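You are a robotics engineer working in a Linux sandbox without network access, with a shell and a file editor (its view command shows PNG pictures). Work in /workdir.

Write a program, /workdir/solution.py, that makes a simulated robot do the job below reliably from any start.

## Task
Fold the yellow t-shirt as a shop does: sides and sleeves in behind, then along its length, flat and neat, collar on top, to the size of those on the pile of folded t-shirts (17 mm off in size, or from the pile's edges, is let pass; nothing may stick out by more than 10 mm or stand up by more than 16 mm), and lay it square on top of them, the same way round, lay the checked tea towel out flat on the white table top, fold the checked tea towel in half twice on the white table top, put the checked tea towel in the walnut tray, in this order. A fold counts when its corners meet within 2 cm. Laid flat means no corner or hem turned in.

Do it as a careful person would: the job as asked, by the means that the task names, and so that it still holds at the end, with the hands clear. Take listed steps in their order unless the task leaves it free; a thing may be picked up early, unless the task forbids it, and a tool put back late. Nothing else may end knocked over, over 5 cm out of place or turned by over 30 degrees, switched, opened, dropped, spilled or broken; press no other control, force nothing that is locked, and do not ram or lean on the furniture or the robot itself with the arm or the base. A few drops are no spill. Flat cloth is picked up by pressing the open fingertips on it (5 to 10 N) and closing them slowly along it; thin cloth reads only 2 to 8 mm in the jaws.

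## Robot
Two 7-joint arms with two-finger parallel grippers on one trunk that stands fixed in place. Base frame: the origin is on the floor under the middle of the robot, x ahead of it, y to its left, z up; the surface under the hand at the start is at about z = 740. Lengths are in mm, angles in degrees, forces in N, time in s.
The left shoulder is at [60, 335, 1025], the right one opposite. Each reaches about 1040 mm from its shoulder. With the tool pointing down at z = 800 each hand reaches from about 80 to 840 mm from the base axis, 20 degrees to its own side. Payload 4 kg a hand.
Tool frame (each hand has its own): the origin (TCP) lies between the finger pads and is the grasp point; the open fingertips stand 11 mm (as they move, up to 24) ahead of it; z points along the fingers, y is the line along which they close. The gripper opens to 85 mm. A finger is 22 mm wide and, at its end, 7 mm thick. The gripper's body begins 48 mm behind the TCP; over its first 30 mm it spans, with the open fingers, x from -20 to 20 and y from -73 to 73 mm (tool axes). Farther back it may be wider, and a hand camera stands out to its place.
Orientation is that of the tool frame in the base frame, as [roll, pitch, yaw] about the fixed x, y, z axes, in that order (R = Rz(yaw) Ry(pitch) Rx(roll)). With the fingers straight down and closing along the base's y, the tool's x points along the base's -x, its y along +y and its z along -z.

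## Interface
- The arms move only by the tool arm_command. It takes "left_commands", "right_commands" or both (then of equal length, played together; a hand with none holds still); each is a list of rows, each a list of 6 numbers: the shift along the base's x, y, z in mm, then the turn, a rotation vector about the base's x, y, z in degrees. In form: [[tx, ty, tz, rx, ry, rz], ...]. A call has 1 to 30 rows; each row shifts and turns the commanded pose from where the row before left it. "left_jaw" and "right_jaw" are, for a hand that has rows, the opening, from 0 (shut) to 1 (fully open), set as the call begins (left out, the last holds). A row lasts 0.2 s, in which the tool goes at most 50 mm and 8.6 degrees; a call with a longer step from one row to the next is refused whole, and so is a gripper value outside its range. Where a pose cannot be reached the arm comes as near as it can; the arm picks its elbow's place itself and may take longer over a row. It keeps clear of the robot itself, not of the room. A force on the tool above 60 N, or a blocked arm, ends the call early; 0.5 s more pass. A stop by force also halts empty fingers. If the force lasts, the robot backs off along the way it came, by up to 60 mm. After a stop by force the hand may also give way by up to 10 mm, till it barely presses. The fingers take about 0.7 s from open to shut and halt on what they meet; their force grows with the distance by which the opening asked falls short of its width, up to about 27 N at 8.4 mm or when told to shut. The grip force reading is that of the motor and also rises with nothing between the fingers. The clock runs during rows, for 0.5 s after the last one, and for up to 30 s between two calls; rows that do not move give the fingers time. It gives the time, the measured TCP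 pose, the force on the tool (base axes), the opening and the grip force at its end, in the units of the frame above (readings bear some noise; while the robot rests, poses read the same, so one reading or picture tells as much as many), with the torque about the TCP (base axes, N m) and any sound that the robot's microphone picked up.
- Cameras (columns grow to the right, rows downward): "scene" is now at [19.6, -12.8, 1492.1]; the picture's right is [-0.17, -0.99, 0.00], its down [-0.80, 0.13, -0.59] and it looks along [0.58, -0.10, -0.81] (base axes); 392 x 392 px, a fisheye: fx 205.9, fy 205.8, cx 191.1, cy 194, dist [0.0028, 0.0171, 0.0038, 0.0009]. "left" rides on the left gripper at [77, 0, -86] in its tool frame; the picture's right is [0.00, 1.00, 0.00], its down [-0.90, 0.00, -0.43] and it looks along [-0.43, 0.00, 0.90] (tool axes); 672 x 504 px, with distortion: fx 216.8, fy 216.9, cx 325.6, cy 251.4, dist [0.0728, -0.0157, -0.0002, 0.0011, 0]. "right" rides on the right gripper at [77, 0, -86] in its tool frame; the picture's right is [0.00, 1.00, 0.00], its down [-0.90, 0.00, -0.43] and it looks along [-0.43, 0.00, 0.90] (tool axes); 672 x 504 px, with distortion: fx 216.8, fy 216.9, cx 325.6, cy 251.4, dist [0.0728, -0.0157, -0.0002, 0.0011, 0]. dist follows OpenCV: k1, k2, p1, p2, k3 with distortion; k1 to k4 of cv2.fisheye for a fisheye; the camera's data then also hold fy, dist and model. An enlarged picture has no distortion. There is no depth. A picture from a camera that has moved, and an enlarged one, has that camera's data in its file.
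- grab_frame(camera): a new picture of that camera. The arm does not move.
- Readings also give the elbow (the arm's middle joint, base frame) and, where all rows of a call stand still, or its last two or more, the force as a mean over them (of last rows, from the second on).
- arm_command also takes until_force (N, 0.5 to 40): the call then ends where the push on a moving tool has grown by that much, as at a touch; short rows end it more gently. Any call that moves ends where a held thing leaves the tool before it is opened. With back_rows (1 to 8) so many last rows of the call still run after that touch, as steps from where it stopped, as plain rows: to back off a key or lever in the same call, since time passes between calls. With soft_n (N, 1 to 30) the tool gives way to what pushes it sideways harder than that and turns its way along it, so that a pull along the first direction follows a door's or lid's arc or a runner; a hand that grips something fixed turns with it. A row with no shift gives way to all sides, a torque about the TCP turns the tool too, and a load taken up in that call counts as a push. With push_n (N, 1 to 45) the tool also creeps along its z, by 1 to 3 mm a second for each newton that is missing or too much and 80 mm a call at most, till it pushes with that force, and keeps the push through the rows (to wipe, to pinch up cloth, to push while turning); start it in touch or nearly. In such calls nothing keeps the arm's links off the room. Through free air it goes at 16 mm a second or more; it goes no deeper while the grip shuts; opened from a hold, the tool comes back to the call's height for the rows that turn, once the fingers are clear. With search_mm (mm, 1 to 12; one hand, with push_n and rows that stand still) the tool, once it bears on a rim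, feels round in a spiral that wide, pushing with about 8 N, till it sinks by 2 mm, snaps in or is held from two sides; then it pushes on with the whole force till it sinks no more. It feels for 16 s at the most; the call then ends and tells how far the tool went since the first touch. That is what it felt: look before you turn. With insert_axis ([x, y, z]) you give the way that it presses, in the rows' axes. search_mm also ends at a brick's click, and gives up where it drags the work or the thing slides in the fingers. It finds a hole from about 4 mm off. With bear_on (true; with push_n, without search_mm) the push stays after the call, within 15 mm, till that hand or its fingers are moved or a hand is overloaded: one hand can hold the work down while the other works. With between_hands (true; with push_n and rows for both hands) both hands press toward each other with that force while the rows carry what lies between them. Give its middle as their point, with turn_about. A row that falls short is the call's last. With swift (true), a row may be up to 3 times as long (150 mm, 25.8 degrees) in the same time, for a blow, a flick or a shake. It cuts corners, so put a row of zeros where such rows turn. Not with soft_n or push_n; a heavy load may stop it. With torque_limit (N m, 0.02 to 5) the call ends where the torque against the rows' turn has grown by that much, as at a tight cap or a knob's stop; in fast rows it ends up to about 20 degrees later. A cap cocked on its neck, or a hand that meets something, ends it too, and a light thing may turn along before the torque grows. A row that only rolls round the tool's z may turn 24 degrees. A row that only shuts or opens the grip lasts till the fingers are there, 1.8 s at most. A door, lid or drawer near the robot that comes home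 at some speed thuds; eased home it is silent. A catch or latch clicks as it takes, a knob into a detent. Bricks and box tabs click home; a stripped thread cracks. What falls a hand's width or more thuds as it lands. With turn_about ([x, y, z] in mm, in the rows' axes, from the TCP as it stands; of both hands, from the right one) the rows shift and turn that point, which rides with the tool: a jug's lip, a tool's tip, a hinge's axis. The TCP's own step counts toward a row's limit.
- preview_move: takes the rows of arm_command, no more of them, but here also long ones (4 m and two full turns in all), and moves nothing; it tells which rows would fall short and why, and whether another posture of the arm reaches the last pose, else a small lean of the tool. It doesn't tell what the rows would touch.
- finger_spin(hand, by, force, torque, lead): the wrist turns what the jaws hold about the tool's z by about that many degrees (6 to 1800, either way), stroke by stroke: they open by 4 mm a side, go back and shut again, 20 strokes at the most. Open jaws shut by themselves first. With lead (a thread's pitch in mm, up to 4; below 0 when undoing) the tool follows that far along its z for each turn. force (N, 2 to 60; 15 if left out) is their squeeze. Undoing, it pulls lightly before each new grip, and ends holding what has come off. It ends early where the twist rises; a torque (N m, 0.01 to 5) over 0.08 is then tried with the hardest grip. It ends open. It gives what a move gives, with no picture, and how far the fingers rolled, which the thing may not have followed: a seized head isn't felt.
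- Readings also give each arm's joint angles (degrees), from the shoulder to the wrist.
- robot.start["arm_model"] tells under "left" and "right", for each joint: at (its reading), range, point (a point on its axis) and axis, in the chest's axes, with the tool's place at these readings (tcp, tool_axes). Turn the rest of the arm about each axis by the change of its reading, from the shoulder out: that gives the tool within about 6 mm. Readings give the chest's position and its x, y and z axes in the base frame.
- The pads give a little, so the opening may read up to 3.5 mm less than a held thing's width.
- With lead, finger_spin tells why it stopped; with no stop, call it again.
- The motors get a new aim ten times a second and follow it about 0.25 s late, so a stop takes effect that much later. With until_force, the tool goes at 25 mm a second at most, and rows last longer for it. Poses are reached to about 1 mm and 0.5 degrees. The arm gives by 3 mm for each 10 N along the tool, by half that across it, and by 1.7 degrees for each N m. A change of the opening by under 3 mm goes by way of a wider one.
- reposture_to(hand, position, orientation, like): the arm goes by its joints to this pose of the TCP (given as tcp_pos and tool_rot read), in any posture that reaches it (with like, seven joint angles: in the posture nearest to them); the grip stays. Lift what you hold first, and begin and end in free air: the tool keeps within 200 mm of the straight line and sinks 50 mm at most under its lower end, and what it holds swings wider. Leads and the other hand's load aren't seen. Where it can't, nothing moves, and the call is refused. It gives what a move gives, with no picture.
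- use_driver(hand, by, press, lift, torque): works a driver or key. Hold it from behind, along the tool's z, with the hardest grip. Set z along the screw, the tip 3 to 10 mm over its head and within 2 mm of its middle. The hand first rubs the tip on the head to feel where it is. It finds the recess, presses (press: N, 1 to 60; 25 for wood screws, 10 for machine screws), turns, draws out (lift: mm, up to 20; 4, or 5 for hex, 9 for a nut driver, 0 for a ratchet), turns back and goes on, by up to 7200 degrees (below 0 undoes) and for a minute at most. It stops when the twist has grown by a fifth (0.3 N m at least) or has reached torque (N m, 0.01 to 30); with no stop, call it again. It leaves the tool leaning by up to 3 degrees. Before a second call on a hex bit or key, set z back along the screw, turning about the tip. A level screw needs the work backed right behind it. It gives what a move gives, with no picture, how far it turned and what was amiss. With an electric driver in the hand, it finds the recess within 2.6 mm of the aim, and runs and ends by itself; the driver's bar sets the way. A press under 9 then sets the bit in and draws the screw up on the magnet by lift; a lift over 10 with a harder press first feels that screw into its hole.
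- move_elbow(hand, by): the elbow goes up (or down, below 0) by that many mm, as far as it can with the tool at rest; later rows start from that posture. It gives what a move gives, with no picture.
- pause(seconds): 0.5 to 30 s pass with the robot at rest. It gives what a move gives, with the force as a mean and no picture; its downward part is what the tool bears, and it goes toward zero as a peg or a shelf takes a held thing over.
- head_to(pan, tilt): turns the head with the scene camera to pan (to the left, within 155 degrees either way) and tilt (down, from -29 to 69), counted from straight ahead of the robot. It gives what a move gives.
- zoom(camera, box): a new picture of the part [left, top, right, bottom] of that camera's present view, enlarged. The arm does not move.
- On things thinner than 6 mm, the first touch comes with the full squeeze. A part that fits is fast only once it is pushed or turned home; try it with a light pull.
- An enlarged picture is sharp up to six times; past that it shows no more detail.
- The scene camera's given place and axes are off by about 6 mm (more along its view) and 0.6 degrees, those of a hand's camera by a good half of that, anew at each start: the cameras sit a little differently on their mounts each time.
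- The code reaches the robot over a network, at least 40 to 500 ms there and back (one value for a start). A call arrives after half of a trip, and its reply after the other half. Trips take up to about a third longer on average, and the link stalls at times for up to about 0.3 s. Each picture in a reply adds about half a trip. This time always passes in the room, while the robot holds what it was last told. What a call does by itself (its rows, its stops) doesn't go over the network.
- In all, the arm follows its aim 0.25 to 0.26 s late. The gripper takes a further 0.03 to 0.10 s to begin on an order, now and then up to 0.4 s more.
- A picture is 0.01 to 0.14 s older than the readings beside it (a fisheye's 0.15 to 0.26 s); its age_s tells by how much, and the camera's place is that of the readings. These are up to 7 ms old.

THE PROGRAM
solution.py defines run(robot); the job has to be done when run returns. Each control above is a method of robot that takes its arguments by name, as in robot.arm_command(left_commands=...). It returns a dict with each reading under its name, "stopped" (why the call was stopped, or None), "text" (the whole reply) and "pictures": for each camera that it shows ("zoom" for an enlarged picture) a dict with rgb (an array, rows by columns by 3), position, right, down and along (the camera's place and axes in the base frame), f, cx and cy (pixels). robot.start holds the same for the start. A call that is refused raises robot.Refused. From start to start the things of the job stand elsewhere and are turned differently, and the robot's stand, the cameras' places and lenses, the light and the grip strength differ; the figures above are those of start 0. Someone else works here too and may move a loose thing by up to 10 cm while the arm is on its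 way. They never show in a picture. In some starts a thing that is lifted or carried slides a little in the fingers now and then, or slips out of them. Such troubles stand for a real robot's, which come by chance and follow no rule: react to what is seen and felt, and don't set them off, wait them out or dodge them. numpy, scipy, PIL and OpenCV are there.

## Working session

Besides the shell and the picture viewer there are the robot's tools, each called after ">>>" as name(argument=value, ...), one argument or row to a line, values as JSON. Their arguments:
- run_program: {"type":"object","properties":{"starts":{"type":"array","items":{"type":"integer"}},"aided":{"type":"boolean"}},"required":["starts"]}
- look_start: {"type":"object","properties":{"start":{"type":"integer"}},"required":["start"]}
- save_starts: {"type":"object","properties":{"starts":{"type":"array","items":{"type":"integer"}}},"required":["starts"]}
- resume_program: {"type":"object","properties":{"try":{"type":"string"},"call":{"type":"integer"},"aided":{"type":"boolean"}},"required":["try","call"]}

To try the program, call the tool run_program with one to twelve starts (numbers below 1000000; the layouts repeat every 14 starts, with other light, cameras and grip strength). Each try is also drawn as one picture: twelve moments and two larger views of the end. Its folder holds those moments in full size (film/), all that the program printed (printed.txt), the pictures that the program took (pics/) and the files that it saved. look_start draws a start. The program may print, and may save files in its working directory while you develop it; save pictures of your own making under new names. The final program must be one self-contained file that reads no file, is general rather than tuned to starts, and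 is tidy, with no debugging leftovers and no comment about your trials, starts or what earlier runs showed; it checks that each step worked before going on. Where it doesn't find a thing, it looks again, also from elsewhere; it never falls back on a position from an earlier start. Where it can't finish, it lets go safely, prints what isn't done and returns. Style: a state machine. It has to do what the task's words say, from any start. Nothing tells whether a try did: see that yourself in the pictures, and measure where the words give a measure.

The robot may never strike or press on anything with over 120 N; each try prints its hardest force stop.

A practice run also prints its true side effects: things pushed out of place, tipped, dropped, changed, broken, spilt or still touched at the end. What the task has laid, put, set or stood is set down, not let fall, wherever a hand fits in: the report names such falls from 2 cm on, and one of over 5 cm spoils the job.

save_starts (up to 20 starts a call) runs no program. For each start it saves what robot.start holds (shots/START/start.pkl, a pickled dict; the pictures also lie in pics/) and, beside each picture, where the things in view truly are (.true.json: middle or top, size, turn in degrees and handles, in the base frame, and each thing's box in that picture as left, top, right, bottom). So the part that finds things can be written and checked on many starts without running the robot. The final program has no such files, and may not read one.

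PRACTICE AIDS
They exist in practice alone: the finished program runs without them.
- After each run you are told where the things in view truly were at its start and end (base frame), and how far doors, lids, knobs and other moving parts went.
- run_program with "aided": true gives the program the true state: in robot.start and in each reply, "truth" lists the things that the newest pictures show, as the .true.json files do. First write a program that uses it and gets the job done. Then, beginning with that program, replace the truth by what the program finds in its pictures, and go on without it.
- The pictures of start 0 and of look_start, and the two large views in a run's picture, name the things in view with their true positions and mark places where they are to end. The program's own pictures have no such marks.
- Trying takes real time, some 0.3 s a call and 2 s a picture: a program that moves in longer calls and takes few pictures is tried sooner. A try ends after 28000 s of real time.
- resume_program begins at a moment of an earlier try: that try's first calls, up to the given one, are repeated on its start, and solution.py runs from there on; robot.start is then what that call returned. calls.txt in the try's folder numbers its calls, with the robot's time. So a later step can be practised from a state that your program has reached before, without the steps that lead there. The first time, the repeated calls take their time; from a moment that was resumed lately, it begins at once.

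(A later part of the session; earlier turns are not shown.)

```bash
cd /workdir && ls && wc -l src/*.py && cat build.sh && cat dev/common.py dev/e10.py dev/e12.py dev/e11.py
```

```text
build.sh
dev
log.txt
mont.py
pics
runs
shots
solution.py
src
src_009
src_010
src_011
src_016
src_019
src_021
start0
viz
   113 src/a_geometry.py
   343 src/b_motion.py
   274 src/c_vision.py
   179 src/d_towel_vision.py
    68 src/e_shirt_vision.py
   464 src/f_handling.py
   614 src/g_job.py
  2055 total
#!/bin/bash
cd /workdir
if [ "$1" = final ]; then cat src/*.py > solution.py; else cat src/*.py dev/harness.py "$@" > solution.py; fi
python3 -c "import solution" && wc -l solution.py; date
def start_number():
    import os, re
    return int(re.search(r'start(\d+)', os.getcwd()).group(1))
class DevBench(Bench):
    name = SH; k = 0
    def hung(self, span):
        log('SPAN', round(span))
    def held(self):
        p = np.array([self.arms.measured(h)[0] for h in HANDS if self.arms.holds(h)])
        self.keep(self.eye.picture(np.vstack([p + [120, 160, 0], p - [120, 160, 0], np.c_[p[:, :2], [740] * len(p)]])).data['rgb'][:, :, ::-1], 'held')
    def keep(self, im, tag):
        self.k += 1; cv2.imwrite('v%02d_%s_%s.jpg' % (self.k, self.state, tag), im); log('PIC', self.k, 'call', self.arms.robot.n); self.arms.robot.show(self.name)
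    def dump(self, v, name):
        im = np.clip(v.rgb[:, :, ::-1] * 160, 0, 255).astype(np.uint8).copy()
        H = max(im.shape[:2] + (360,)); im = np.pad(im, ((0, H - im.shape[0]), (0, H - im.shape[1]), (0, 0)))
        self.keep(im, name); P = self.pile
        pickle.dump(dict(high=v.high, mm=v.mm, camera=v.camera, rgb=v.rgb.astype(np.float16), table=(self.table.origin, self.table.size), truth=self.arms.robot.truth.get(self.name), all=self.arms.robot.truth, pile=(P.origin, P.angle, P.size)), open('v%02d_%s_%s.pkl' % (self.k, self.state, name), 'wb'))
    def look(self, name):
        self.name = SH if name == 'shirt' else TW
        v, m = super().look(name); self.dump(v, name)
        return v, m
    def top(self, xy, z=260, hand=None):
        hand = hand or ('left' if xy[1] > 0 else 'right')
        self.arms.move({hand: pose(np.array(xy) + [-30, 0], z, 0, (25, 0))}, jaws={hand: 85}, rest=1)
        self.keep(self.arms.call('zoom', camera=hand, box=[190, 130, 460, 350])['pictures']['zoom']['rgb'][:, :, ::-1], 'top')
Bench = DevBench
class Stop(Exception): pass
class DevJob(Job):
    LENIENT = ('packet', 'towel fold', 'towel in the tray'); REAL_LIMIT = 3300
    def __init__(self, robot):
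        super().__init__(robot)
        for name in self.STATES: setattr(self, name, self.traced(name, getattr(self, name)))
    def traced(self, name, f):
        def g():
            R = self.arms.robot; log('STATE', name, 'call', R.n, 'sim', self.arms.reading['time_s'], 'real', round(time.time() - R.t0)); self.bench.state = name
            if time.time() - R.t0 > self.REAL_LIMIT: raise Stop('time ' + name)
            try: return f()
            except Setback as e: log('SETBACK', name, e); raise
        return g
    def note(self, *v): log('NOTE', *[x if isinstance(x, (str, bool)) else rnd(x) for x in v])
    def fault(self, found, what):
        if found: log('FAULT', what)
        return found and what not in self.LENIENT
def run(robot):
    robot = Spy(robot)
    try: exp(robot)
    except Exception: log(traceback.format_exc()); print(traceback.format_exc().split('\n')[-2][-100:])
class TowelJob(DevJob):
    LENIENT = ('packet', 'towel in the tray')
    def see_towel(self):
        t = super().see_towel(); self.res(t); return t
    def see_folded_towel(self):
        t = super().see_folded_towel(); self.res(t); return t
    def res(self, t=None):
        if TW not in self.arms.robot.truth: return
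        T = self.arms.robot.truth[TW]; c = np.array(T['own_corners']) - [0, 0, 740]; st = self.bench.state
        head = ['RES', st[:7], 'p%d' % self.bench.k, 'c%d' % self.arms.robot.n, T['lies_open'], 'top', round(T['top_z'] - 740)]
        if st == 'spread_towel':
            more = []
            if t.area > 0.85 * TOWEL_SIZE.prod(): more = ['sides', rnd(norm(c - np.roll(c, -1, 0)) - [294, 436, 294, 436]), 'z', rnd(c[:, 2]), 'D', round(norm(c[0] - c[2]) - norm(c[1] - c[3])), 'vis', round(100 * t.area / TOWEL_SIZE.prod()), rnd((t.side_lengths() - TOWEL_SIZE).ravel()), rnd(t.corner_losses()), 'D', round(t.skew())]
            log(*head, *more)
        elif T['lies_open'] > 0.36: log(*head, rnd(c[0] - c[3]), rnd(c[1] - c[2]), 'x', rnd(np.sort(c[:, 0])[:2]), 'z', rnd(c[:, 2]))
        else: log(*head, 'rel', rnd(c - np.r_[c.mean(0)[:2], 0]), 'MAX', round(norm(c[:, None] - c).max()), 'mean', rnd(c.mean(0)[:2]))
    def check_towel(self):
        r = super().check_towel(); self.res(); self.bench.top(self.bench.tray.origin, 170); return r
class J(TowelJob):
    REAL_LIMIT = 2900; LENIENT = ('folded shirt', 'towel in the tray')
    def return_tray(self): raise Stop('end')
    def check_shirt(self):
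        r = super().check_shirt(); self.bench.top(self.bench.pile.origin, 230); return r
def exp(robot):
    j = J(robot)
    if start_number() % 14 in (7, 11, 2, 13): j.survey(); j.packet_offset = (1, 0, 0); j.run('park_tray')
    else: j.run()
class J(TowelJob):
    REAL_LIMIT = 5000; LENIENT = ('folded shirt', 'towel in the tray')
    def check_shirt(self):
        r = super().check_shirt(); self.bench.top(self.bench.pile.origin, 230); return r
def exp(robot):
    J(robot).run()
class J(TowelJob):
    LENIENT = ('towel in the tray', "towel's fold"); REAL_LIMIT = 1200
    def quick(self):
        b = self.bench; b.state = 'q'; self.arms.withdraw(); b.calibrate(); v = b.overview(); b.pile_height = 42
        self.tray_home = b.see_tray(v); self.pile_home = b.see_pile(v); b.choose_zone()
    def peek(self): self.bench.state = 'spread_towel'; self.see_towel()
def exp(robot):
    j = J(robot); j.quick(); j.peek(); j.smooth_towel(); j.peek(); j.halve_towel(); j.smooth_crease(); j.see_folded_towel()
```

```bash
cd /workdir && cat src/a_geometry.py src/b_motion.py
```

```text
"""Fold a crumpled t-shirt onto its pile; spread a tea towel, fold it and put it in a tray."""
import contextlib
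import functools
import itertools
from collections import Counter

import cv2
import numpy as np
from scipy import ndimage, optimize
from scipy.spatial import cKDTree
from scipy.spatial.transform import Rotation

HANDS = ("left", "right")
SIDE = {"left": 1.0, "right": -1.0}
TABLE_DEPTH = 690.0
CHECK = 21.0
TOWEL_SIZE = np.array([436.0, 294.0])
TRAY_HEIGHT, TRAY_FLOOR = 30.0, 6.0


class Setback(Exception):
    """A step did not work; the state machine lets go, looks again and retries."""


class OutOfReach(Setback):
    """A move was not begun, because the hands cannot make it."""


# ---------------------------------------------------------------- plane geometry

def norm(v):
    return np.linalg.norm(v, axis=-1)


def unit(v):
    v = np.asarray(v, float)
    return v / (norm(v)[..., None] + 1e-9)


def ray(degrees):
    a = np.radians(degrees)
    return np.stack([np.cos(a), np.sin(a)], axis=-1)


def heading(v):
    v = np.asarray(v, float)
    return np.degrees(np.arctan2(v[..., 1], v[..., 0]))


def wrap(degrees, period=360.0):
    return (degrees + period / 2) % period - period / 2


def left_of(v):
    return np.stack([-v[..., 1], v[..., 0]], axis=-1)


class Frame:
    """A place and a heading on the table."""

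    def __init__(self, origin, angle):
        self.origin = np.array(origin[:2], float)
        self.angle = float(angle)
        self.axes = np.array([ray(self.angle), ray(self.angle + 90)])

    def world(self, points):
        return self.origin + np.asarray(points, float) @ self.axes

    def local(self, points):
        return (np.asarray(points, float) - self.origin) @ self.axes.T

    def moved(self, along, aside=0.0, turn=0.0):
        return Frame(self.world([along, aside]), self.angle + turn)

    def toward(self, other, part):
        return Frame(self.origin + part * (other.origin - self.origin),
                     self.angle + part * wrap(other.angle - self.angle))


class Box(Frame):
    """A rectangle on the table; size[0] runs along its heading."""

    def __init__(self, origin, angle, size):
        super().__init__(origin, angle)
        self.size = np.array(size, float)

    def corners(self, margin=0.0):
        signs = np.array([[1, 1], [-1, 1], [-1, -1], [1, -1]])
        return self.world(signs * (self.size / 2 + margin))

    def beyond(self, points):
        """How far points lie outside the rectangle (negative inside)."""
        return (np.abs(self.local(points)) - self.size / 2).max(axis=-1)


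def steered(start, goal, count=8):
    """Frames from one to another, each of which moves along its heading, forward or backward."""
    pull = norm(goal.origin - start.origin) / 3 * np.sign(start.local(goal.origin)[0])
    a, b, c, d = start.origin, start.world([pull, 0]), goal.world([-pull, 0]), goal.origin
    t = np.linspace(0, 1, count + 1)[:, None]
    places = (1 - t) ** 3 * a + 3 * t * (1 - t) * ((1 - t) * b + t * c) + t ** 3 * d
    ways = (1 - t) ** 2 * (b - a) + 2 * t * (1 - t) * (c - b) + t ** 2 * (d - c)
    return [Frame(place, start.angle + wrap(heading(way * pull) - start.angle)) for place, way in zip(places, ways)]


def resample(polygon, step):
    """Evenly spaced points round a closed polygon."""
    loop = np.vstack([polygon, polygon[:1]])
    arc = np.r_[0, np.cumsum(norm(np.diff(loop, axis=0)))]
    at = np.linspace(0, arc[-1], max(8, round(arc[-1] / step)), endpoint=False)
    return np.c_[np.interp(at, arc, loop[:, 0]), np.interp(at, arc, loop[:, 1])]


# ---------------------------------------------------------------- arms
# A hand pose is [x, y, height, yaw, lean_x, lean_y]: the middle of the shut fingertips,
# their lowest point's height over the table, the heading of the camera's side, and the
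# angle by which the fingers lean from straight down toward x and y.

SHOULDER = {hand: np.array([60.0, 335.0 * SIDE[hand], 1025.0]) for hand in HANDS}
UPPER_ARM, FOREARM, WRIST_TO_TIP, TCP_TO_TIP = 421.0, 314.0, 334.0, 24.0
MIN_STRETCH, MAX_STRETCH, MAX_WRIST_BEND = 300.0, 712.0, 108.0
MAX_LEAN, MAX_LEAN_BACK = 50.0, 35.0
FULL_OPENING = 85.0
ROW_MM, ROW_DEG = 49.0, 8.4
EMPTY_JAWS, TWO_LAYERS, FIRM_GRIP = 0.9, 1.75, 14.0
ARM_GAP = 14.0
HAND_SPHERES = np.array([[0, 0, -15, 22], [0, 35, -75, 35], [0, -35, -75, 35], [0, 0, -140, 45], [0, 0, -200, 48],
                         [0, 0, -265, 50], [80, 0, -115, 32], [60, 0, -190, 45], [-40, 0, -105, 28]])
SPHERE_RADII = np.r_[HAND_SPHERES[:, 3], [58] * 7]


def pose(xy, height, yaw, lean=(0.0, 0.0)):
    return np.array([xy[0], xy[1], height, yaw, lean[0], lean[1]], float)


def raised(p, by):
    return p + [0, 0, by, 0, 0, 0]


def pointing(lean):
    """Direction of the fingers for a lean."""
    a = np.radians(norm(lean))[..., None]
    return np.concatenate([unit(lean) * np.sin(a), -np.cos(a)], axis=-1)


def lean_rotation(lean):
    return Rotation.from_rotvec([lean[1], -lean[0], 0], degrees=True)


def tool_rotation(p):
    return lean_rotation(p[4:]) * Rotation.from_euler("xyz", [180, 0, p[3]], degrees=True)


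def finger_dip(axes, opening=0.0):
    """How far the lowest corner of a finger lies under the middle of the shut tips."""
    return 11 * abs(axes[2, 0]) + (opening / 2 + 7) * abs(axes[2, 1])


def finger_retreat(opening):
    """How far the fingertips draw back as the jaws open."""
    return max(0.0, 56.5 - np.sqrt(57.15 ** 2 - (opening / 2 - 5) ** 2))


class Arms:
    """Moves the fingertips of both hands along paths of hand poses."""

    def __init__(self, robot):
        self.robot = robot
        self.reading = robot.start
        self.table_z = 740.0
        self.at = {hand: np.zeros(6) for hand in HANDS}
        self.jaws = dict.fromkeys(HANDS, FULL_OPENING)
        self.sync()

    # -- readings

    def call(self, name, **arguments):
        try:
            reply = getattr(self.robot, name)(**arguments)
        except self.robot.Refused as refusal:
            raise Setback(f"{name} was refused: {refusal}") from refusal
        if "left_tcp_pos" in reply:
            self.reading = reply
        return reply

    def measured(self, hand):
        """Middle of the shut fingertips and the tool's rotation, as read."""
        turn = Rotation.from_euler("xyz", self.reading[hand + "_tool_rot"], degrees=True)
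        return self.reading[hand + "_tcp_pos"] + turn.apply([0, 0, TCP_TO_TIP]), turn

    def sync(self, hands=HANDS):
        for hand in hands:
            tip, turn = self.measured(hand)
            axes = turn.as_matrix()
            lean = unit(axes[:2, 2]) * np.degrees(np.arccos(np.clip(-axes[2, 2], -1, 1)))
            yaw = heading((lean_rotation(lean).inv() * turn).apply([1, 0, 0]))
            roll = -SIDE[hand] * self.reading[hand + "_joint angles"][6]
            near = heading(tip - SHOULDER[hand]) + roll
            height = tip[2] - finger_dip(axes) - self.table_z
            self.at[hand] = pose(tip, height, near + wrap(yaw - near), lean)

    def width(self, hand):
        return self.reading[hand + "_gripper_width"]

    def force(self, hand):
        return np.array(self.reading.get(hand + "_mean force", self.reading[hand + "_contact_force"]))

    def holds(self, hand):
        return EMPTY_JAWS < self.width(hand) and self.jaws[hand] == 0

    # -- a rough model of the arm, elbow up

    def posture(self, hand, p, lean):
        """Elbow, wrist and whether the arm reaches, for one or many leans."""
        fingers = pointing(lean)
        wrist = p[:3] + [0, 0, self.table_z] - WRIST_TO_TIP * fingers
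        span = norm(wrist - SHOULDER[hand])[..., None]
        out = (wrist - SHOULDER[hand]) / span
        up = unit([0, 0, 1] - out * out[..., 2:])
        along = np.minimum((span ** 2 + UPPER_ARM ** 2 - FOREARM ** 2) / (2 * span), UPPER_ARM)
        elbow = SHOULDER[hand] + out * along + up * np.sqrt(UPPER_ARM ** 2 - along ** 2)
        bend = (unit(wrist - elbow) * fingers).sum(axis=-1)
        sideways = abs((left_of(unit(out[..., :2])) * fingers[..., :2]).sum(axis=-1))
        fits = (span[..., 0] <= MAX_STRETCH) & (norm((span * out)[..., :2]) >= MIN_STRETCH - 70 * sideways)
        return elbow, wrist, fits & (bend >= np.cos(np.radians(MAX_WRIST_BEND)))

    def within_reach(self, hand, p):
        """The pose, leaning to or from the shoulder as much as the reach needs."""
        extra = np.arange(-70, 95, 0.5)
        leans = p[4:] + extra[:, None] * unit(p[:2] - SHOULDER[hand][:2])
        reaches = self.posture(hand, p, leans)[2]
        return np.r_[p[:4], leans[np.where(reaches, abs(extra), 200 + abs(extra - 60)).argmin()]]

    def spheres(self, hand, p):
        """Centres of the spheres that enclose a hand and its forearm."""
        elbow, wrist, _ = self.posture(hand, p, p[4:])
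        on_tool = tool_rotation(p).apply(HAND_SPHERES[:, :3]) + p[:3] + [0, 0, self.table_z]
        return np.vstack([on_tool, np.linspace(wrist, elbow, len(SPHERE_RADII) - len(on_tool))])

    # -- moving

    def tcp(self, p):
        turn = tool_rotation(p)
        axes = turn.as_matrix()
        return p[:3] + [0, 0, self.table_z + finger_dip(axes)] - TCP_TO_TIP * axes[:, 2], turn

    def row(self, a, b):
        (from_place, from_turn), (to_place, to_turn) = self.tcp(a), self.tcp(b)
        return np.r_[to_place - from_place, (to_turn * from_turn.inv()).as_rotvec(degrees=True)]

    def rows(self, path, hands, scale=1.0):
        """Rows for a path: a list of {hand: pose, "step": mm a row}. Also its last poses."""
        rows = {hand: [] for hand in hands}
        aim = {hand: self.at[hand] for hand in hands}
        now = dict(aim)
        for way in path:
            goal = {hand: way.get(hand, aim[hand]) for hand in hands}
            travel = max(norm(goal[hand][:3] - aim[hand][:3]) for hand in hands)
            count = max(1, int(np.ceil(travel / way.get("step", ROW_MM * scale))))
            for _ in range(6):
                poses = {hand: [now[hand]] + [self.within_reach(hand, p) for p in
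                                              np.linspace(aim[hand], goal[hand], count + 1)[1:]]
                         for hand in hands}
                steps = np.array([[self.row(a, b) for a, b in itertools.pairwise(poses[hand])]
                                  for hand in hands])
                load = np.maximum(norm(steps[..., :3]) / ROW_MM, norm(steps[..., 3:]) / ROW_DEG)
                load = load.max(axis=0) / scale
                if np.median(load) <= 1:
                    break
                count = int(np.ceil(count * np.median(load) * 1.02))
            for hand, of_hand in zip(hands, steps):
                for step, parts in zip(of_hand, np.maximum(1, np.ceil(load)).astype(int)):
                    rows[hand] += [(step / parts).tolist()] * parts
            aim, now = goal, {hand: poses[hand][-1] for hand in hands}
        return rows, now

    def move(self, *path, jaws=None, rest=0, **options):
        """Follow a path, then rest for some rows. jaws: {hand: opening in mm}, set first."""
        jaws = jaws or {}
        self.jaws.update(jaws)
        hands = [hand for hand in HANDS if hand in jaws or any(hand in way for way in path)]
        rows, end = self.rows(path, hands, 2.9 if options.get("swift") else 1.0)
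        rows = {hand: rows[hand] + [[0.0] * 6] * rest for hand in hands}
        openings = {hand + "_jaw": float(np.clip(w / FULL_OPENING, 0, 1)) for hand, w in jaws.items()}
        for first in range(0, len(rows[hands[0]]), 30):
            commands = {hand + "_commands": rows[hand][first:first + 30] for hand in hands}
            reply = self.call("arm_command", **commands, **openings, **options)
            openings = {}
            fell_short = "out of reach" in reply["text"]
            if reply["stopped"] or fell_short:
                self.sync(hands)
                if "until_force" in options and not fell_short:
                    return reply
                if path and "left the tool" in reply["text"] and all(self.jaws[hand] for hand in hands):
                    return self.move(path[-1], rest=1, **options)
                raise Setback(reply["stopped"] or "a hand fell short of its path")
        self.at.update(end)
        if "push_n" in options:
            self.sync(hands)
        return self.reading

    def can_follow(self, plan):
        path = [{hand: raised(track[0], 110) for hand, track in plan.items()}, *as_path(plan)]
        for scale in (4, 8, 16):
            rows, _ = self.rows(path, list(plan), scale)
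            if max(map(len, rows.values())) <= 30:
                break
        reply = self.call("preview_move", **{hand + "_commands": rows[hand][:30] for hand in plan})
        return "fall short" not in reply["text"]

    def rest_pose(self, hand):
        return pose([380, 520 * SIDE[hand]], 260, 0)

    def reset_posture(self, hand):
        """Go by the joints to the resting pose, with the wrist in the middle of its range."""
        place, turn = self.tcp(self.rest_pose(hand))
        self.call("reposture_to", hand=hand, position=place.tolist(),
                  orientation=turn.as_euler("xyz", degrees=True).tolist(),
                  like=[-30, 12, 0, 102, 0, 66, 30])
        self.sync([hand])

    def withdraw(self, hands=HANDS):
        """Take the hands up and out of the head camera's view."""
        away = [hand for hand in hands if norm(self.at[hand] - self.rest_pose(hand)) > 25]
        if away:
            self.move({hand: raised(self.at[hand], max(0, 130 - self.at[hand][2])) for hand in away},
                      {hand: self.rest_pose(hand) for hand in away}, rest=1)
            self.sync(away)
        for hand in away:
            elbow = self.posture(hand, self.at[hand], self.at[hand][4:])[0]
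            joints = self.reading[hand + "_joint angles"]
            if norm(elbow - self.reading[hand + "_elbow"]) > 70 or abs(joints[2]) > 60 or joints[5] < 0:
                self.reset_posture(hand)

    def feel_height(self, spot, above):
        """Height of what lies at a spot, felt with the shut fingertips."""
        (hand, track), = self.choose([[pose(spot, above, 0)]], 90).items()
        self.hover({hand: track[0]}, 0, 40)
        self.move({hand: track[0]}, rest=1)
        self.move({hand: raised(track[0], -above), "step": 3}, until_force=3)
        height = self.at[hand][2]
        self.move({hand: raised(track[0], 40)})
        return height

    # -- choosing hands and wrist angles

    def variants(self, hand, track, slack):
        """(cost, track, spheres) for the ways a hand can pinch at track[0] and follow the rest."""
        found = []
        tilts = np.arange(-MAX_LEAN_BACK, MAX_LEAN + 1)
        for twist, half_turns in itertools.product({0, slack / 2, -slack / 2, slack, -slack}, range(-3, 4)):
            turned = np.array(track) + [0, 0, 0, twist + 180 * half_turns, 0, 0]
            roll = np.abs(turned[:, 3] - heading(turned[:, :2] - SHOULDER[hand][:2])).max()
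            camera = ray(turned[:, 3])
            possible = tilts[self.posture(hand, turned[0], tilts[:, None] * camera[0])[2]]
            for extra in (0, 12, -12, 25, -25) if roll <= 160 and len(possible) else ():
                forward = (turned[:, 4:] * camera).sum(axis=1)
                wanted = np.clip(forward + extra, -MAX_LEAN_BACK, MAX_LEAN)
                tilted = turned.copy()
                tilted[:, 4:] += (wanted - forward)[:, None] * camera
                tilted[0, 4:] = possible[np.abs(possible - wanted[0]).argmin()] * camera[0]
                forced = [norm(self.within_reach(hand, tilted[i]) - turned[i]) for i in (0, -1)]
                cost = 0.5 * abs(twist) + forced[0] + 0.7 * forced[1] + 0.05 * roll + max(0, roll - 125)
                found.append((cost + 0.1 * abs(extra), tilted))
        return [(cost, track, np.array([self.spheres(hand, self.within_reach(hand, p)) for p in track]))
                for cost, track in sorted(found, key=lambda variant: variant[0])[:30]]

    def plans(self, tracks, slack=20.0, orders=None):
        """(cost, {hand: track}) for one or two equally long tracks, cheapest first."""
        found = []
        for order in orders or itertools.permutations(HANDS, len(tracks)):
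            options = [self.variants(hand, track, slack) for hand, track in zip(order, tracks)]
            for choice in itertools.product(*options):
                costs, chosen, spheres = zip(*choice)
                gap = np.inf
                if len(choice) == 2:
                    apart = norm(spheres[0][:, :, None] - spheres[1][:, None])
                    gap = (apart - SPHERE_RADII[:, None] - SPHERE_RADII).min()
                if gap >= ARM_GAP:
                    found.append((sum(costs) + 0.5 * max(0, 50 - gap), dict(zip(order, chosen))))
        return sorted(found, key=lambda plan: plan[0])

    def first_workable(self, plans):
        """A cheap one of the (cost, plan) that the robot says it can follow; the hands swap roles in turn."""
        by_roles = {}
        for _, plan in sorted(plans, key=lambda plan: plan[0]):
            by_roles.setdefault(tuple(plan), []).append(plan)
        for rank, ranked in itertools.product((0, 1, 3, 7, 15, 30, 60, 100), by_roles.values()):
            if rank < len(ranked) and self.can_follow(ranked[rank]):
                return ranked[rank]
        raise OutOfReach("no way to reach that")

    def choose(self, tracks, slack=20.0):
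        return self.first_workable(self.plans(tracks, slack))

    # -- cloth

    def hover(self, poses, opening, height=110.0):
        self.move({hand: raised(p, height) for hand, p in poses.items()}, jaws=dict.fromkeys(poses, opening), rest=1)
        self.sync(poses)

    def bear(self, hands, press, **options):
        """Let fingertips that nearly touch sink till they press."""
        for _ in range(4):
            self.move({hand: self.at[hand] for hand in hands}, rest=2, push_n=press, **options)
            if min(self.force(hand)[2] for hand in hands) > 0.4 * press:
                break

    def pinch(self, poses, opening=36.0, press=7.0):
        """Press the open fingertips on the cloth and shut them along it; an empty hand tries wider."""
        for wider in (0, 8, 16):
            drop = finger_retreat(opening + wider)
            self.move({hand: raised(p, 14 - drop) for hand, p in poses.items()},
                      {hand: raised(p, 2 - drop) for hand, p in poses.items()})
            self.bear(poses, press)
            self.shut(poses, press)
            poses = {hand: p for hand, p in poses.items() if not self.holds(hand)}
            if not poses:
                return
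            self.move({hand: raised(p, 16) for hand, p in poses.items()},
                      jaws=dict.fromkeys(poses, opening + wider + 8), rest=1)
        self.check_hold(poses)

    def shut(self, hands, press):
        self.move(jaws=dict.fromkeys(hands, 0), rest=1, push_n=press)
        for _ in range(2):
            weak = [hand for hand in hands if self.reading[hand + "_finger_force"] < FIRM_GRIP]
            for opening in (3.2, 0) if weak else ():
                self.move(jaws=dict.fromkeys(weak, opening), rest=1)

    def slide(self, plan, press):
        """Press the fingertips lightly on what lies under them and shift them as the plan's tracks do."""
        tracks = {hand: self.at[hand] + (track - track[0]) * [1, 1, 0, 1, 0, 0] for hand, track in plan.items()}
        self.move(*as_path(tracks, 0, 1) * 2, *as_path(tracks, 1, step=10), push_n=press)

    def check_hold(self, hands):
        for hand in hands:
            if not self.holds(hand):
                raise Setback(f"the {hand} hand is empty")

    def let_go(self, hands, opening=30.0, away=None, rise=12.0):
        """Open the jaws and draw the fingers out, shifting by away[hand] on the way up."""
        away = away or {}
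        axes = {hand: tool_rotation(self.at[hand]).as_matrix() for hand in hands}
        self.move({hand: raised(self.at[hand], finger_dip(axes[hand], opening) - finger_dip(axes[hand]))
                   for hand in hands}, jaws=dict.fromkeys(hands, opening), rest=1)
        out = {hand: self.at[hand] + pose(away.get(hand, (0, 0)), rise, 0) for hand in hands}
        self.move({**out, "step": 20}, {hand: raised(p, 80) for hand, p in out.items()})


def as_path(plan, first=0, last=None, **extra):
    """The waypoints of a plan as a path."""
    count = len(next(iter(plan.values())))
    return [{**{hand: track[i] for hand, track in plan.items()}, **extra} for i in range(count)[first:last]]
```

```bash
cd /workdir && cat src/f_handling.py
```

```text
# ---------------------------------------------------------------- handling cloth, tray and pile

class Bench:
    """The table, what stands on it, and the handling that shirt and towel share."""

    ZONE_HALF_WIDTH = 255.0
    HOLD_DOWN, GLIDE = 6.0, 2.0

    def __init__(self, arms):
        self.arms = arms
        self.eye = Eye(arms)
        self.table = self.tray = self.pile = self.zone = None
        self.pile_height = 40.0
        self.cloth_borders = {}

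    # -- looking

    def calibrate(self):
        sightings = []
        for x in (430, 650, 540):
            spots = {hand: np.array([x, 190 * SIDE[hand]]) for hand in HANDS}
            self.arms.move({hand: pose(spot, 120, heading(spot - self.eye.camera()[:2]))
                            for hand, spot in spots.items()}, jaws=dict.fromkeys(HANDS, 0), rest=3)
            sightings += filter(None, map(self.eye.fingertip, HANDS))
            if len(sightings) >= 4:
                return self.eye.calibrate(sightings)
        raise Setback("the head camera does not make out the fingertips")

    def close_view(self, border, margin=45.0, tile=330.0):
        return self.eye.top_view(border.min(axis=0) - margin, border.max(axis=0) + margin, tile=tile)

    def overview(self):
        """A top view of the whole table; notes where the cloths lie."""
        self.arms.withdraw()
        if self.table is None:
            view = self.eye.top_view((290, -900), (1100, 900), mm=2, tile=650)
            self.table = find_table(view)
        else:
            view = self.eye.top_view(*self.table.corners(70)[[2, 0]], mm=2, tile=700)
        masks = {"shirt": shirt_mask(view, self.table), "towel": towel_mask(view, self.table)}
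        self.cloth_borders = {name: view.outline(mask, 12) for name, mask in masks.items()
                              if view.area(mask) > 4e3}
        return view

    def see_tray(self, overview=None):
        rough = find_tray(overview or self.overview(), self.table)
        self.tray = find_tray(self.close_view(rough.corners(), 60, 480), self.table)
        return self.tray

    def see_pile(self, overview=None):
        rough = find_pile(overview or self.overview(), self.table, self.pile_height)
        self.pile = find_pile(self.close_view(rough.corners(), 60, 420), self.table, self.pile_height)
        return self.pile

    def look(self, name):
        """(top view, mask) of the shirt or the towel, close up."""
        self.arms.withdraw()
        mask_of = shirt_mask if name == "shirt" else towel_mask
        view = self.eye.top_view(*self.zone.corners(70)[[2, 0]] + [[0, -60], [0, 220]], mm=2, tile=1000)
        mask = mask_of(view, self.table)
        if view.area(mask) < 4e3 or mask[:, :8].any() or mask[:, -8:].any():
            view = self.overview()
            mask = mask_of(view, self.table)
        if view.area(mask) >= 4e3:
            view = self.close_view(view.outline(mask), 40)
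            mask = mask_of(view, self.table)
        if view.area(mask) < 4e3:
            raise Setback(f"the {name} is not in view")
        self.cloth_borders[name] = view.outline(mask, 12)
        return view, mask

    def choose_zone(self):
        """The strip of table to work on: before the robot, clear of the pile, with room beside it."""
        pile, table = self.pile.corners(12)[:, 1], self.table
        ys = np.arange(-300.0, 301.0, 5.0)
        on_pile = np.minimum(ys - pile.min(), pile.max() - ys) + self.ZONE_HALF_WIDTH
        cramped = abs(ys - table.origin[1]) + 425 - table.size[1] / 2
        y = ys[np.argmin(abs(ys - 30) + 20 * np.maximum(0, on_pile) + 3 * np.maximum(0, cramped))]
        self.zone = Box((table.origin[0], y), 0, (table.size[0], 2 * self.ZONE_HALF_WIDTH))

    def spot(self, depth, aside=0.0):
        """A point of the working strip, counted from the middle of its near edge."""
        return self.zone.world([depth - self.zone.size[0] / 2, aside])

    def room(self, points):
        """How near the points come to the pile or the tray, and to which."""
        return min(((thing.beyond(points).min(), thing) for thing in (self.pile, self.tray)), key=lambda near: near[0])

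    # -- the tray

    def tray_clearance(self, places, points):
        """Distance from the nearest of the points to the tray at each of these [x, y, heading]."""
        half = self.tray.size / 2 + 4
        along = ray(places[:, 2])[:, None]
        offsets = points - places[:, None, :2]
        return np.maximum(abs((offsets * along).sum(axis=-1)) - half[0],
                          abs((offsets * left_of(along)).sum(axis=-1)) - half[1]).min(axis=1)

    def tray_room(self, places):
        """Free room round the tray at each of these places."""
        cloths = [border for border in self.cloth_borders.values()
                  if min(thing.beyond(border.mean(axis=0)) for thing in (self.tray, self.pile)) > 0]
        obstacles = np.vstack([resample(self.pile.corners(12), 20), *cloths])
        along = abs(ray(places[:, 2]))
        extent = along * (self.tray.size[0] / 2 + 4) + along[:, ::-1] * (self.tray.size[1] / 2 + 4)
        to_edges = self.table.size / 2 - abs(places[:, :2] - self.table.origin) - extent
        return np.minimum(self.tray_clearance(places, obstacles), to_edges.min(axis=1))

    def tray_places(self, step=20):
        """Places on the table for the tray, as [x, y, heading]."""
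        low, high = self.table.corners(-110)[[2, 0]]
        axes = (np.arange(low[0], high[0], step), np.arange(low[1], high[1], step),
                self.tray.angle + np.arange(-90, 91, 15))
        return np.stack(np.meshgrid(*axes), axis=-1).reshape(-1, 3)

    def tray_route(self, goal):
        """The shortest free way to slide the tray to a place, straight or with one bend."""
        start = np.r_[self.tray.origin, self.tray.angle]
        goal = np.r_[goal[:2], start[2] + wrap(goal[2] - start[2], 180)]
        needed = min(12, *(self.tray_room(np.array([start, goal])) - 3))
        bends = self.tray_places(50)
        bends = np.vstack([(start + goal) / 2, bends[self.tray_room(bends) > needed]])
        lengths = norm(bends - start) + norm(bends - goal)
        for bend in bends[np.argsort(lengths)[:400]]:
            route = np.vstack([np.linspace(start, bend, 13), np.linspace(bend, goal, 13)[1:]])
            if self.tray_room(route).min() > needed:
                return route[::4]
        return None

    def tray_grips(self, route):
        """(cost, plan) for each way that one hand can hold a rim all along the route."""
        found = []
        for hand, rim, flip, tilt in itertools.product(HANDS, range(4), (90, -90), (0, 15, 30, 42)):
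            spots = route[:, :2] + (self.tray.size[rim % 2] / 2) * ray(route[:, 2] + 90 * rim)
            yaws = route[:, 2] + 90 * rim + flip
            rolls = yaws - heading(spots - SHOULDER[hand][:2])
            unwind = wrap(rolls.mean()) - rolls.mean()
            track = np.array([pose(spot, TRAY_HEIGHT - 13 - tilt / 10, yaw + unwind, tilt * ray(yaw))
                              for spot, yaw in zip(spots, yaws)])
            roll = abs(rolls + unwind).max()
            if roll < 150 and all(self.arms.posture(hand, p, p[4:])[2] for p in track):
                found.append((tilt + 0.1 * roll + 8 * (rim % 2 == 0), {hand: track}))
        return sorted(found, key=lambda grip: grip[0])

    def slide_tray(self, goals):
        """Take the tray by its rim and slide it toward the first of the goals that one grip can serve."""
        arms = self.arms
        routes = [route for route in map(self.tray_route, goals) if route is not None]
        for stops, route in itertools.product((7, 5, 3), routes):
            for _, plan in self.tray_grips(route[:stops])[:3]:
                (hand, track), = plan.items()
                if not arms.can_follow(plan):
                    continue
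                arms.move({hand: raised(track[0], 110)}, {hand: raised(track[0], 26)}, jaws={hand: 26})
                if arms.move({hand: track[0], "step": 5}, until_force=5)["stopped"]:
                    raise Setback("the fingers do not fit over the tray's rim")
                arms.move(jaws={hand: 0}, rest=1)
                arms.check_hold([hand])
                arms.move(*as_path({hand: raised(track, 2)}, step=35), {hand: track[-1]})
                arms.move(jaws={hand: 20}, rest=1)
                arms.move({hand: raised(track[-1], 90)})
                return
        raise Setback("no way to move the tray")

    # -- the pile

    def push_pile(self, goal):
        """Slide the pile lengthwise with the edges of two upright fingers, steering it as far as it lets."""
        arms, pile = self.arms, self.pile
        along, aside = pile.local(goal.origin)
        turn = np.clip(wrap(goal.angle - pile.angle), -abs(along) / 5, abs(along) / 5)
        arc = along * np.tan(np.radians(turn / 2))
        frames = steered(pile, pile.moved(along, arc + np.clip(aside - arc, -along ** 2 / 1300, along ** 2 / 1300), turn))

        def at(frame, gap):
            behind = frame.world([-np.sign(along) * (pile.size[0] / 2 + 12 + gap), 0])
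            return pose(behind, 5 - finger_retreat(FULL_OPENING), frame.angle)

        plan = arms.choose([[at(pile, 25)] + [at(frame, 0) for frame in frames] + [at(frames[-1], 25)]], 0)
        (hand, track), = plan.items()
        arms.hover({hand: track[0]}, FULL_OPENING, 130)
        arms.move({hand: raised(track[0], 60)})
        if arms.move({hand: track[0], "step": 5}, until_force=6)["stopped"] and arms.at[hand][2] > track[0][2] + 12:
            raise Setback("the fingers do not get down behind the pile")
        arms.move(*as_path(plan, 1, 2, step=12), *as_path(plan, 2, -1, step=20))
        arms.move({hand: track[-1]})

    # -- cloth

    def take(self, plan, opening):
        """Pinch the cloth at the first poses of a plan."""
        poses = as_path(plan)[0]
        self.arms.hover(poses, opening, 130)
        self.arms.pinch(poses, opening)

    def shift_heap(self, start, goal):
        """Take a heap of cloth by its middle and slide it aside."""
        arms = self.arms
        plan = arms.choose([[pose(start, 6, 0), pose(start, 20, 0), pose(goal, 20, 0), pose(goal, 12, 0)]], 90)
        (hand, track), = plan.items()
        arms.move({hand: raised(track[0], 140)}, {hand: raised(track[0], 30)}, {hand: track[0], "step": 15},
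                  jaws={hand: 75})
        arms.move(jaws={hand: 0}, rest=1)
        if not arms.holds(hand):
            self.take({hand: raised(track, -4)}, 50)
        arms.move(*as_path(plan, 1))
        arms.let_go([hand], 70)

    def draw(self, start, goal, lift=25.0):
        """Pinch a point of a cloth and draw it along the table."""
        yaw = heading(goal - start)
        track = [pose(start, 2, yaw), pose(start + 0.25 * (goal - start), lift, yaw),
                 pose(start + 0.8 * (goal - start), lift, yaw), pose(goal, 5, yaw)]
        plan = self.arms.choose([track], 90)
        self.take(plan, 40)
        self.arms.move(*as_path(plan, 1))
        self.arms.let_go(plan, away=dict.fromkeys(plan, 15 * unit(goal - start)))

    def trail_out(self, grip, length, floor=0.0, depth=230.0):
        """Hang a cloth from one (point, yaw) grip and lay it out long across the working strip."""
        arms = self.arms
        plan = arms.choose([[pose(grip[0], floor + 2, grip[1])]], 60)
        (hand, track), = plan.items()
        self.take(plan, 42)
        yaw = np.clip(track[0][3], -60, 60)

        def at(aside, height, **extra):
            return {hand: pose(self.spot(depth, 25 + SIDE[hand] * aside), height, yaw), **extra}

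        arms.move({hand: raised(track[0], 200)}, at(0, length + 70), at(-240, length + 40), rest=4)
        arms.move(at(-160, length - 50, step=35), at(190, 65), at(260, 20, step=30))
        arms.let_go([hand], 45, {hand: np.array([0, 20 * SIDE[hand]])})

    def lift_off(self, cloth, thing, height):
        """Take a cloth well away from the edges of the thing that it lies on, and lay it out beyond that."""
        inner = cloth.view.points[~cloth.view.grown(~cloth.mask, 16)]
        inner = np.vstack([cloth.centre, inner])
        point = inner[abs(thing.beyond(inner)).argmax()]
        depth = thing.corners()[:, 0].max() - self.spot(0)[0] + 110
        self.trail_out((point, 0), 440, height * (thing.beyond(point) < 40), min(depth, 455))

    def lift_and_lay(self, grips, bed, *, outward=None, turn_over=False, opening=40.0, release=4.0, slack=40.0,
                     wipe=False):
        """Hang a cloth from two (point, yaw) grips, stretch it and lay it down trailing.

        bed(span) gives how far it hangs, and the depth and side of the spot where its middle is to lie.
        It is laid the way that outward, from the cloth to the held edge, then points, which keeps its top
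        side up; with turn_over the other way; else away from the robot.
        With wipe, what is laid away from the robot is drawn up over the table's edge, which opens a hem
        that is turned under. Returns where the hands let go.
        """
        arms = self.arms
        plan = self.choose_lift(grips, slack, outward if wipe else None)
        self.take(plan, opening)
        yaws = {hand: plan[hand][1][3] for hand in HANDS}
        turn = yaws["left"] - plan["left"][0][3]
        away = outward is None or (ray(heading(outward) + turn)[0] > 0) != turn_over
        span = norm(plan["left"][1][:2] - plan["right"][1][:2])
        length, middle, aside = bed(span)

        def pair(depth, height, width, **extra):
            return {**{hand: pose(self.spot(depth, aside + SIDE[hand] * width / 2), height, yaws[hand],
                                  (0, -SIDE[hand] * lean_apart(width))) for hand in HANDS}, **extra}

        depth, high = (200 if away else 400), length + 50
        ease = 8 * unit(arms.at["right"][:2] - arms.at["left"][:2])
        arms.move({hand: arms.at[hand] + pose(SIDE[hand] * ease, 150, 0) for hand in HANDS}, pair(depth, high, span))
        arms.check_hold(HANDS)
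        arms.move(pair(depth, high, min(540, span + 300), step=6), until_force=2.8)
        span = norm(arms.at["left"][:2] - arms.at["right"][:2]) - 6
        self.hung(span)
        length, middle, aside = bed(span)
        sense = 1 if away else -1
        end = middle + sense * length / 2
        if wipe and away:
            arms.move(pair(-55, length + 30, span), rest=1)
            begin = [pair(-55, 85, span), pair(70, 65, span, step=36)]
        else:
            arms.move(pair(end - sense * (length + 90), length + 30, span), rest=3)
            begin = [pair(end - sense * (length - 20), length - 45, span, step=36)]
        arms.move(*begin, pair(end - sense * 70, release + 40, span), pair(end, release, span, step=25))
        arms.check_hold(HANDS)
        ends = np.array([arms.at[hand][:2] for hand in HANDS])
        arms.let_go(HANDS, 28 + 0.7 * release, {hand: np.array([10 * sense, 8 * SIDE[hand]]) for hand in HANDS})
        return ends

    def touch(self, tracks, slack, **options):
        """Press the shut fingertips on the first poses of two tracks; gives the plan."""
        plan = self.arms.choose(tracks, slack)
        self.arms.move(*({hand: raised(track[0], by) for hand, track in plan.items()} for by in (90, 14, 0)),
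                       jaws=dict.fromkeys(HANDS, 0))
        self.arms.bear(HANDS, self.HOLD_DOWN, **options)
        return plan

    def stroke_out(self, tracks):
        """Stroke a cloth outward from two points, each hand in turn holding it down for the other."""
        arms = self.arms
        plan = self.touch([np.array(tracks[0])[[0, 1, 0]], np.array(tracks[1])[[0, 0, 1]]], 30, bear_on=True)
        first, second = plan
        start, end, _ = plan[first]
        arms.slide({first: plan[first][:2]}, self.GLIDE)
        arms.move({first: raised(end, 28)}, {first: raised(start, 28)}, {first: start, "step": 15})
        arms.bear([first], self.HOLD_DOWN, bear_on=True)
        arms.slide({second: plan[second][1:]}, self.GLIDE)
        arms.move({hand: raised(arms.at[hand], 90) for hand in HANDS})

    def tug(self, tracks):
        """Press on two points of a cloth and draw them along the table."""
        arms = self.arms
        arms.slide(self.touch(tracks, 60), 1.5 * self.GLIDE)
        arms.move({hand: raised(arms.at[hand], 90) for hand in HANDS})

    def pat(self, points, yaw, height):
        """Press a folded cloth down to a height at some points."""
        plan = self.arms.choose([[pose(point, height + above, yaw) for point in points for above in (33, 0, 0, 33)]], 0)
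        self.arms.hover(as_path(plan)[0], 30, 60)
        self.arms.move(*as_path(plan, step=20))

    def hung(self, span):
        pass

    def choose_lift(self, grips, slack, lead):
        """Plan from two pinches to where the hands are side by side; lead had better point ahead then."""
        span = max(140, norm(grips[0][0] - grips[1][0]) - 15)
        found = []
        for ordered in (grips, grips[::-1]):
            turn = wrap(90 - heading(ordered[0][0] - ordered[1][0]))
            tracks = [[pose(point, 2, yaw), pose(self.spot(300, SIDE[hand] * span / 2), 200, yaw + turn,
                                                 (0, -SIDE[hand] * lean_apart(span)))]
                      for hand, (point, yaw) in zip(HANDS, ordered)]
            awkward = 0.4 * abs(turn) + (0 if lead is None or ray(heading(lead) + turn)[0] > 0 else 60)
            if abs(turn) < 125:
                found += [(cost + awkward, plan) for cost, plan in self.arms.plans(tracks, slack, [HANDS])]
        return self.arms.first_workable(found)

    def carry(self, ways, span, *, twist=90.0, opening=36.0, stretch=0.0, settle=3):
        """Pinch the cloth at two points and lead both hands, side by side, through the ways.

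        A way is (frame, along, height, lean): the hands' middle lies that far along the frame's heading.
        They rest after the first few ways, let go at the last but one and leave by the last.
        """
        arms = self.arms
        yaws = np.unwrap([frame.angle for frame, *_ in ways], period=360) + twist
        tracks = [[pose(frame.world([along, sign * (span + stretch * (i > 0)) / 2]), height, yaws[i],
                        [lean, -sign * lean_apart(span)] @ frame.axes)
                   for i, (frame, along, height, lean) in enumerate(ways)] for sign in (1, -1)]
        plan = arms.choose(tracks, 10)
        self.take(plan, opening)
        arms.move(*as_path(plan, 1, settle, step=40), rest=2)
        arms.sync()
        arms.check_hold(HANDS)
        self.held()
        arms.move(*as_path(plan, settle, -1, step=30))
        arms.check_hold(HANDS)
        out = {hand: track[-1] - track[-2] for hand, track in plan.items()}
        arms.let_go(HANDS, away={hand: out[hand][:2] for hand in HANDS}, rise=out["left"][2])

    def held(self):
        pass

    def fold_under(self, crease, span, goal, hang, *, release=7.0, tilt=28.0, wipe=False, **options):
        """Lift a cloth by a crease till it hangs, and lay it down with the crease leading.

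        What lay ahead of the crease, a frame, ends underneath; the crease ends at the goal.
        With wipe it is drawn up over the table's edge, so that no hem lands on its end.
        """
        aloft = crease.moved(-0.3 * hang)
        start = Frame((self.spot(-55)[0], goal.origin[1]), 0) if wipe else goal.moved(-hang - 30)
        ways = [(crease, 0, 2, 0)] + [(aloft.toward(start, part), 0, hang + 25, 0) for part in (0, 1 / 3, 2 / 3, 1)]
        landing = [(start, 0, 75, 0), (start, 110, 58, 0)] if wipe else [(goal, 25 - hang, hang - 35, 0)]
        self.carry(ways + landing + laying(goal, release, tilt), span, settle=len(ways), **options)

    def lead_by_sides(self, starts, ends, ways, rise):
        """Take an end that overhangs the table's edge from both sides, and lead it to the ends (left, right).

        A way is (part of the distance, shift ahead, height, roll, tilt).
        """
        arms = self.arms

        def at(part, shift, height, roll=0, tilt=45, **extra):
            points = starts + part * (ends - starts) + [shift, 0]
            return {**{hand: pose(point, height, SIDE[hand] * roll, [5 * (1 - part), -SIDE[hand] * tilt])
                       for hand, point in zip(HANDS, points)}, **extra}

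        arms.move(at(0, 0, 110), at(0, 0, 20), jaws=dict.fromkeys(HANDS, 72), rest=1)
        arms.sync()
        if arms.move(at(0, 0, -15, step=5), until_force=6)["stopped"] and arms.at["left"][2] > -6:
            raise Setback("the fingers do not get past the table's edge")
        arms.move(at(0, 0, -15), at(0, 0, -15), at(0, 0, -4), jaws=dict.fromkeys(HANDS, 38))
        arms.move(jaws=dict.fromkeys(HANDS, 0), rest=1)
        aside = {hand: np.array([0, 35 * SIDE[hand]]) for hand in HANDS}
        if min(map(arms.width, HANDS)) < TWO_LAYERS:
            arms.let_go(HANDS, 18, aside, 0)
            raise Setback("a layer is missing from the fingers")
        for stretch in ways:
            arms.check_hold(HANDS)
            self.held()
            arms.move(*(at(*way, step=25) for way in stretch))
        arms.check_hold(HANDS)
        arms.let_go(HANDS, 18, aside, rise)

    def fold_over(self, starts, ends):
        """Turn an overhanging end over."""
        arc = [(0.04, 0, 18, 15, 53), (0.2, 0, 58, 50, 68), (0.5, 0, 118, 90, 75), (0.8, 0, 78, 125, 70),
               (0.95, 0, 32, 160, 55), (1, 0, 8, 180, 45)]
        self.lead_by_sides(starts, ends, [arc], 12)

    def lift_over_rim(self, starts, ends):
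        """Hang a folded cloth from its overhanging end and draw it into the tray over the far rim."""
        up = [(0, 10, 18, 15, 53), (0, 50, 80, 50, 66), (0, 115, 170, 80, 73), (1, 205, 170, 80, 73)]
        down = [(1, 205, 122, 80, 73), (1, 150, 120, 70, 71), (1, 108, 100, 50, 64), (1, 72, 62, 25, 52),
                (1, 50, 34, 5, 42), (1, 0, TRAY_FLOOR + 8, 3, 38)]
        self.lead_by_sides(starts, ends, [up, down], 35)

    def set_down(self):
        """Lower what the hands hold onto the table, let go and clear them."""
        arms = self.arms
        arms.sync()
        shut = [hand for hand in HANDS if arms.jaws[hand] == 0]
        high = [hand for hand in shut if arms.holds(hand) and arms.at[hand][2] > 30]
        if high and self.zone:
            with contextlib.suppress(Setback):
                arms.withdraw([hand for hand in HANDS if not arms.holds(hand)])
                middle = np.mean([arms.at[hand][:2] for hand in high], axis=0)
                shift = self.spot(320, 120) - middle
                over = {hand: np.r_[arms.at[hand][:2] + shift, 330, arms.at[hand][3], 0, 0] for hand in high}
                low = {hand: p + pose((-110, 0), 65 - p[2], 0) for hand, p in over.items()}
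                arms.move(over, low)
                arms.move({hand: raised(p, -55) for hand, p in low.items()}, until_force=4)
        with contextlib.suppress(Setback):
            if shut:
                arms.move(jaws=dict.fromkeys(shut, 28), rest=2)
            arms.move({hand: raised(arms.at[hand], 100) for hand in HANDS})
        for hand in sorted(HANDS, key=lambda hand: -SIDE[hand] * arms.at[hand][1]):
            with contextlib.suppress(Setback):
                arms.withdraw([hand])
                continue
            with contextlib.suppress(Setback):
                arms.reset_posture(hand)


def lean_apart(span):
    """How far two hands lean apart to have room side by side."""
    return np.interp(span, [140, 260], [15, 0])


def strokes(starts, ways, height=3.0):
    """Tracks for fingertips that slide broadside from two points."""
    return [[pose(point, height, heading(way) + 90) for point in (start, start + way)]
            for start, way in zip(starts, np.broadcast_to(ways, (2, 2)))]


def laying(goal, release, tilt):
    """The last ways of a carry: tow the held edge to the goal, fingers trailing, and leave ahead."""
    return [(goal, -90, release + 43, -tilt / 2), (goal, -33, release + 20, -tilt), (goal, 0, release, -tilt),
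            (goal, 8 + 0.4 * tilt, release + 22, -tilt)]


def between(points, heading_near):
    """(frame, span) of a line through two points, headed square to it and nearest to the given way."""
    across = heading(points[1] - points[0]) + 90
    return Frame(np.mean(points, axis=0), heading_near + wrap(across - heading_near, 180)), norm(points[1] - points[0])
```

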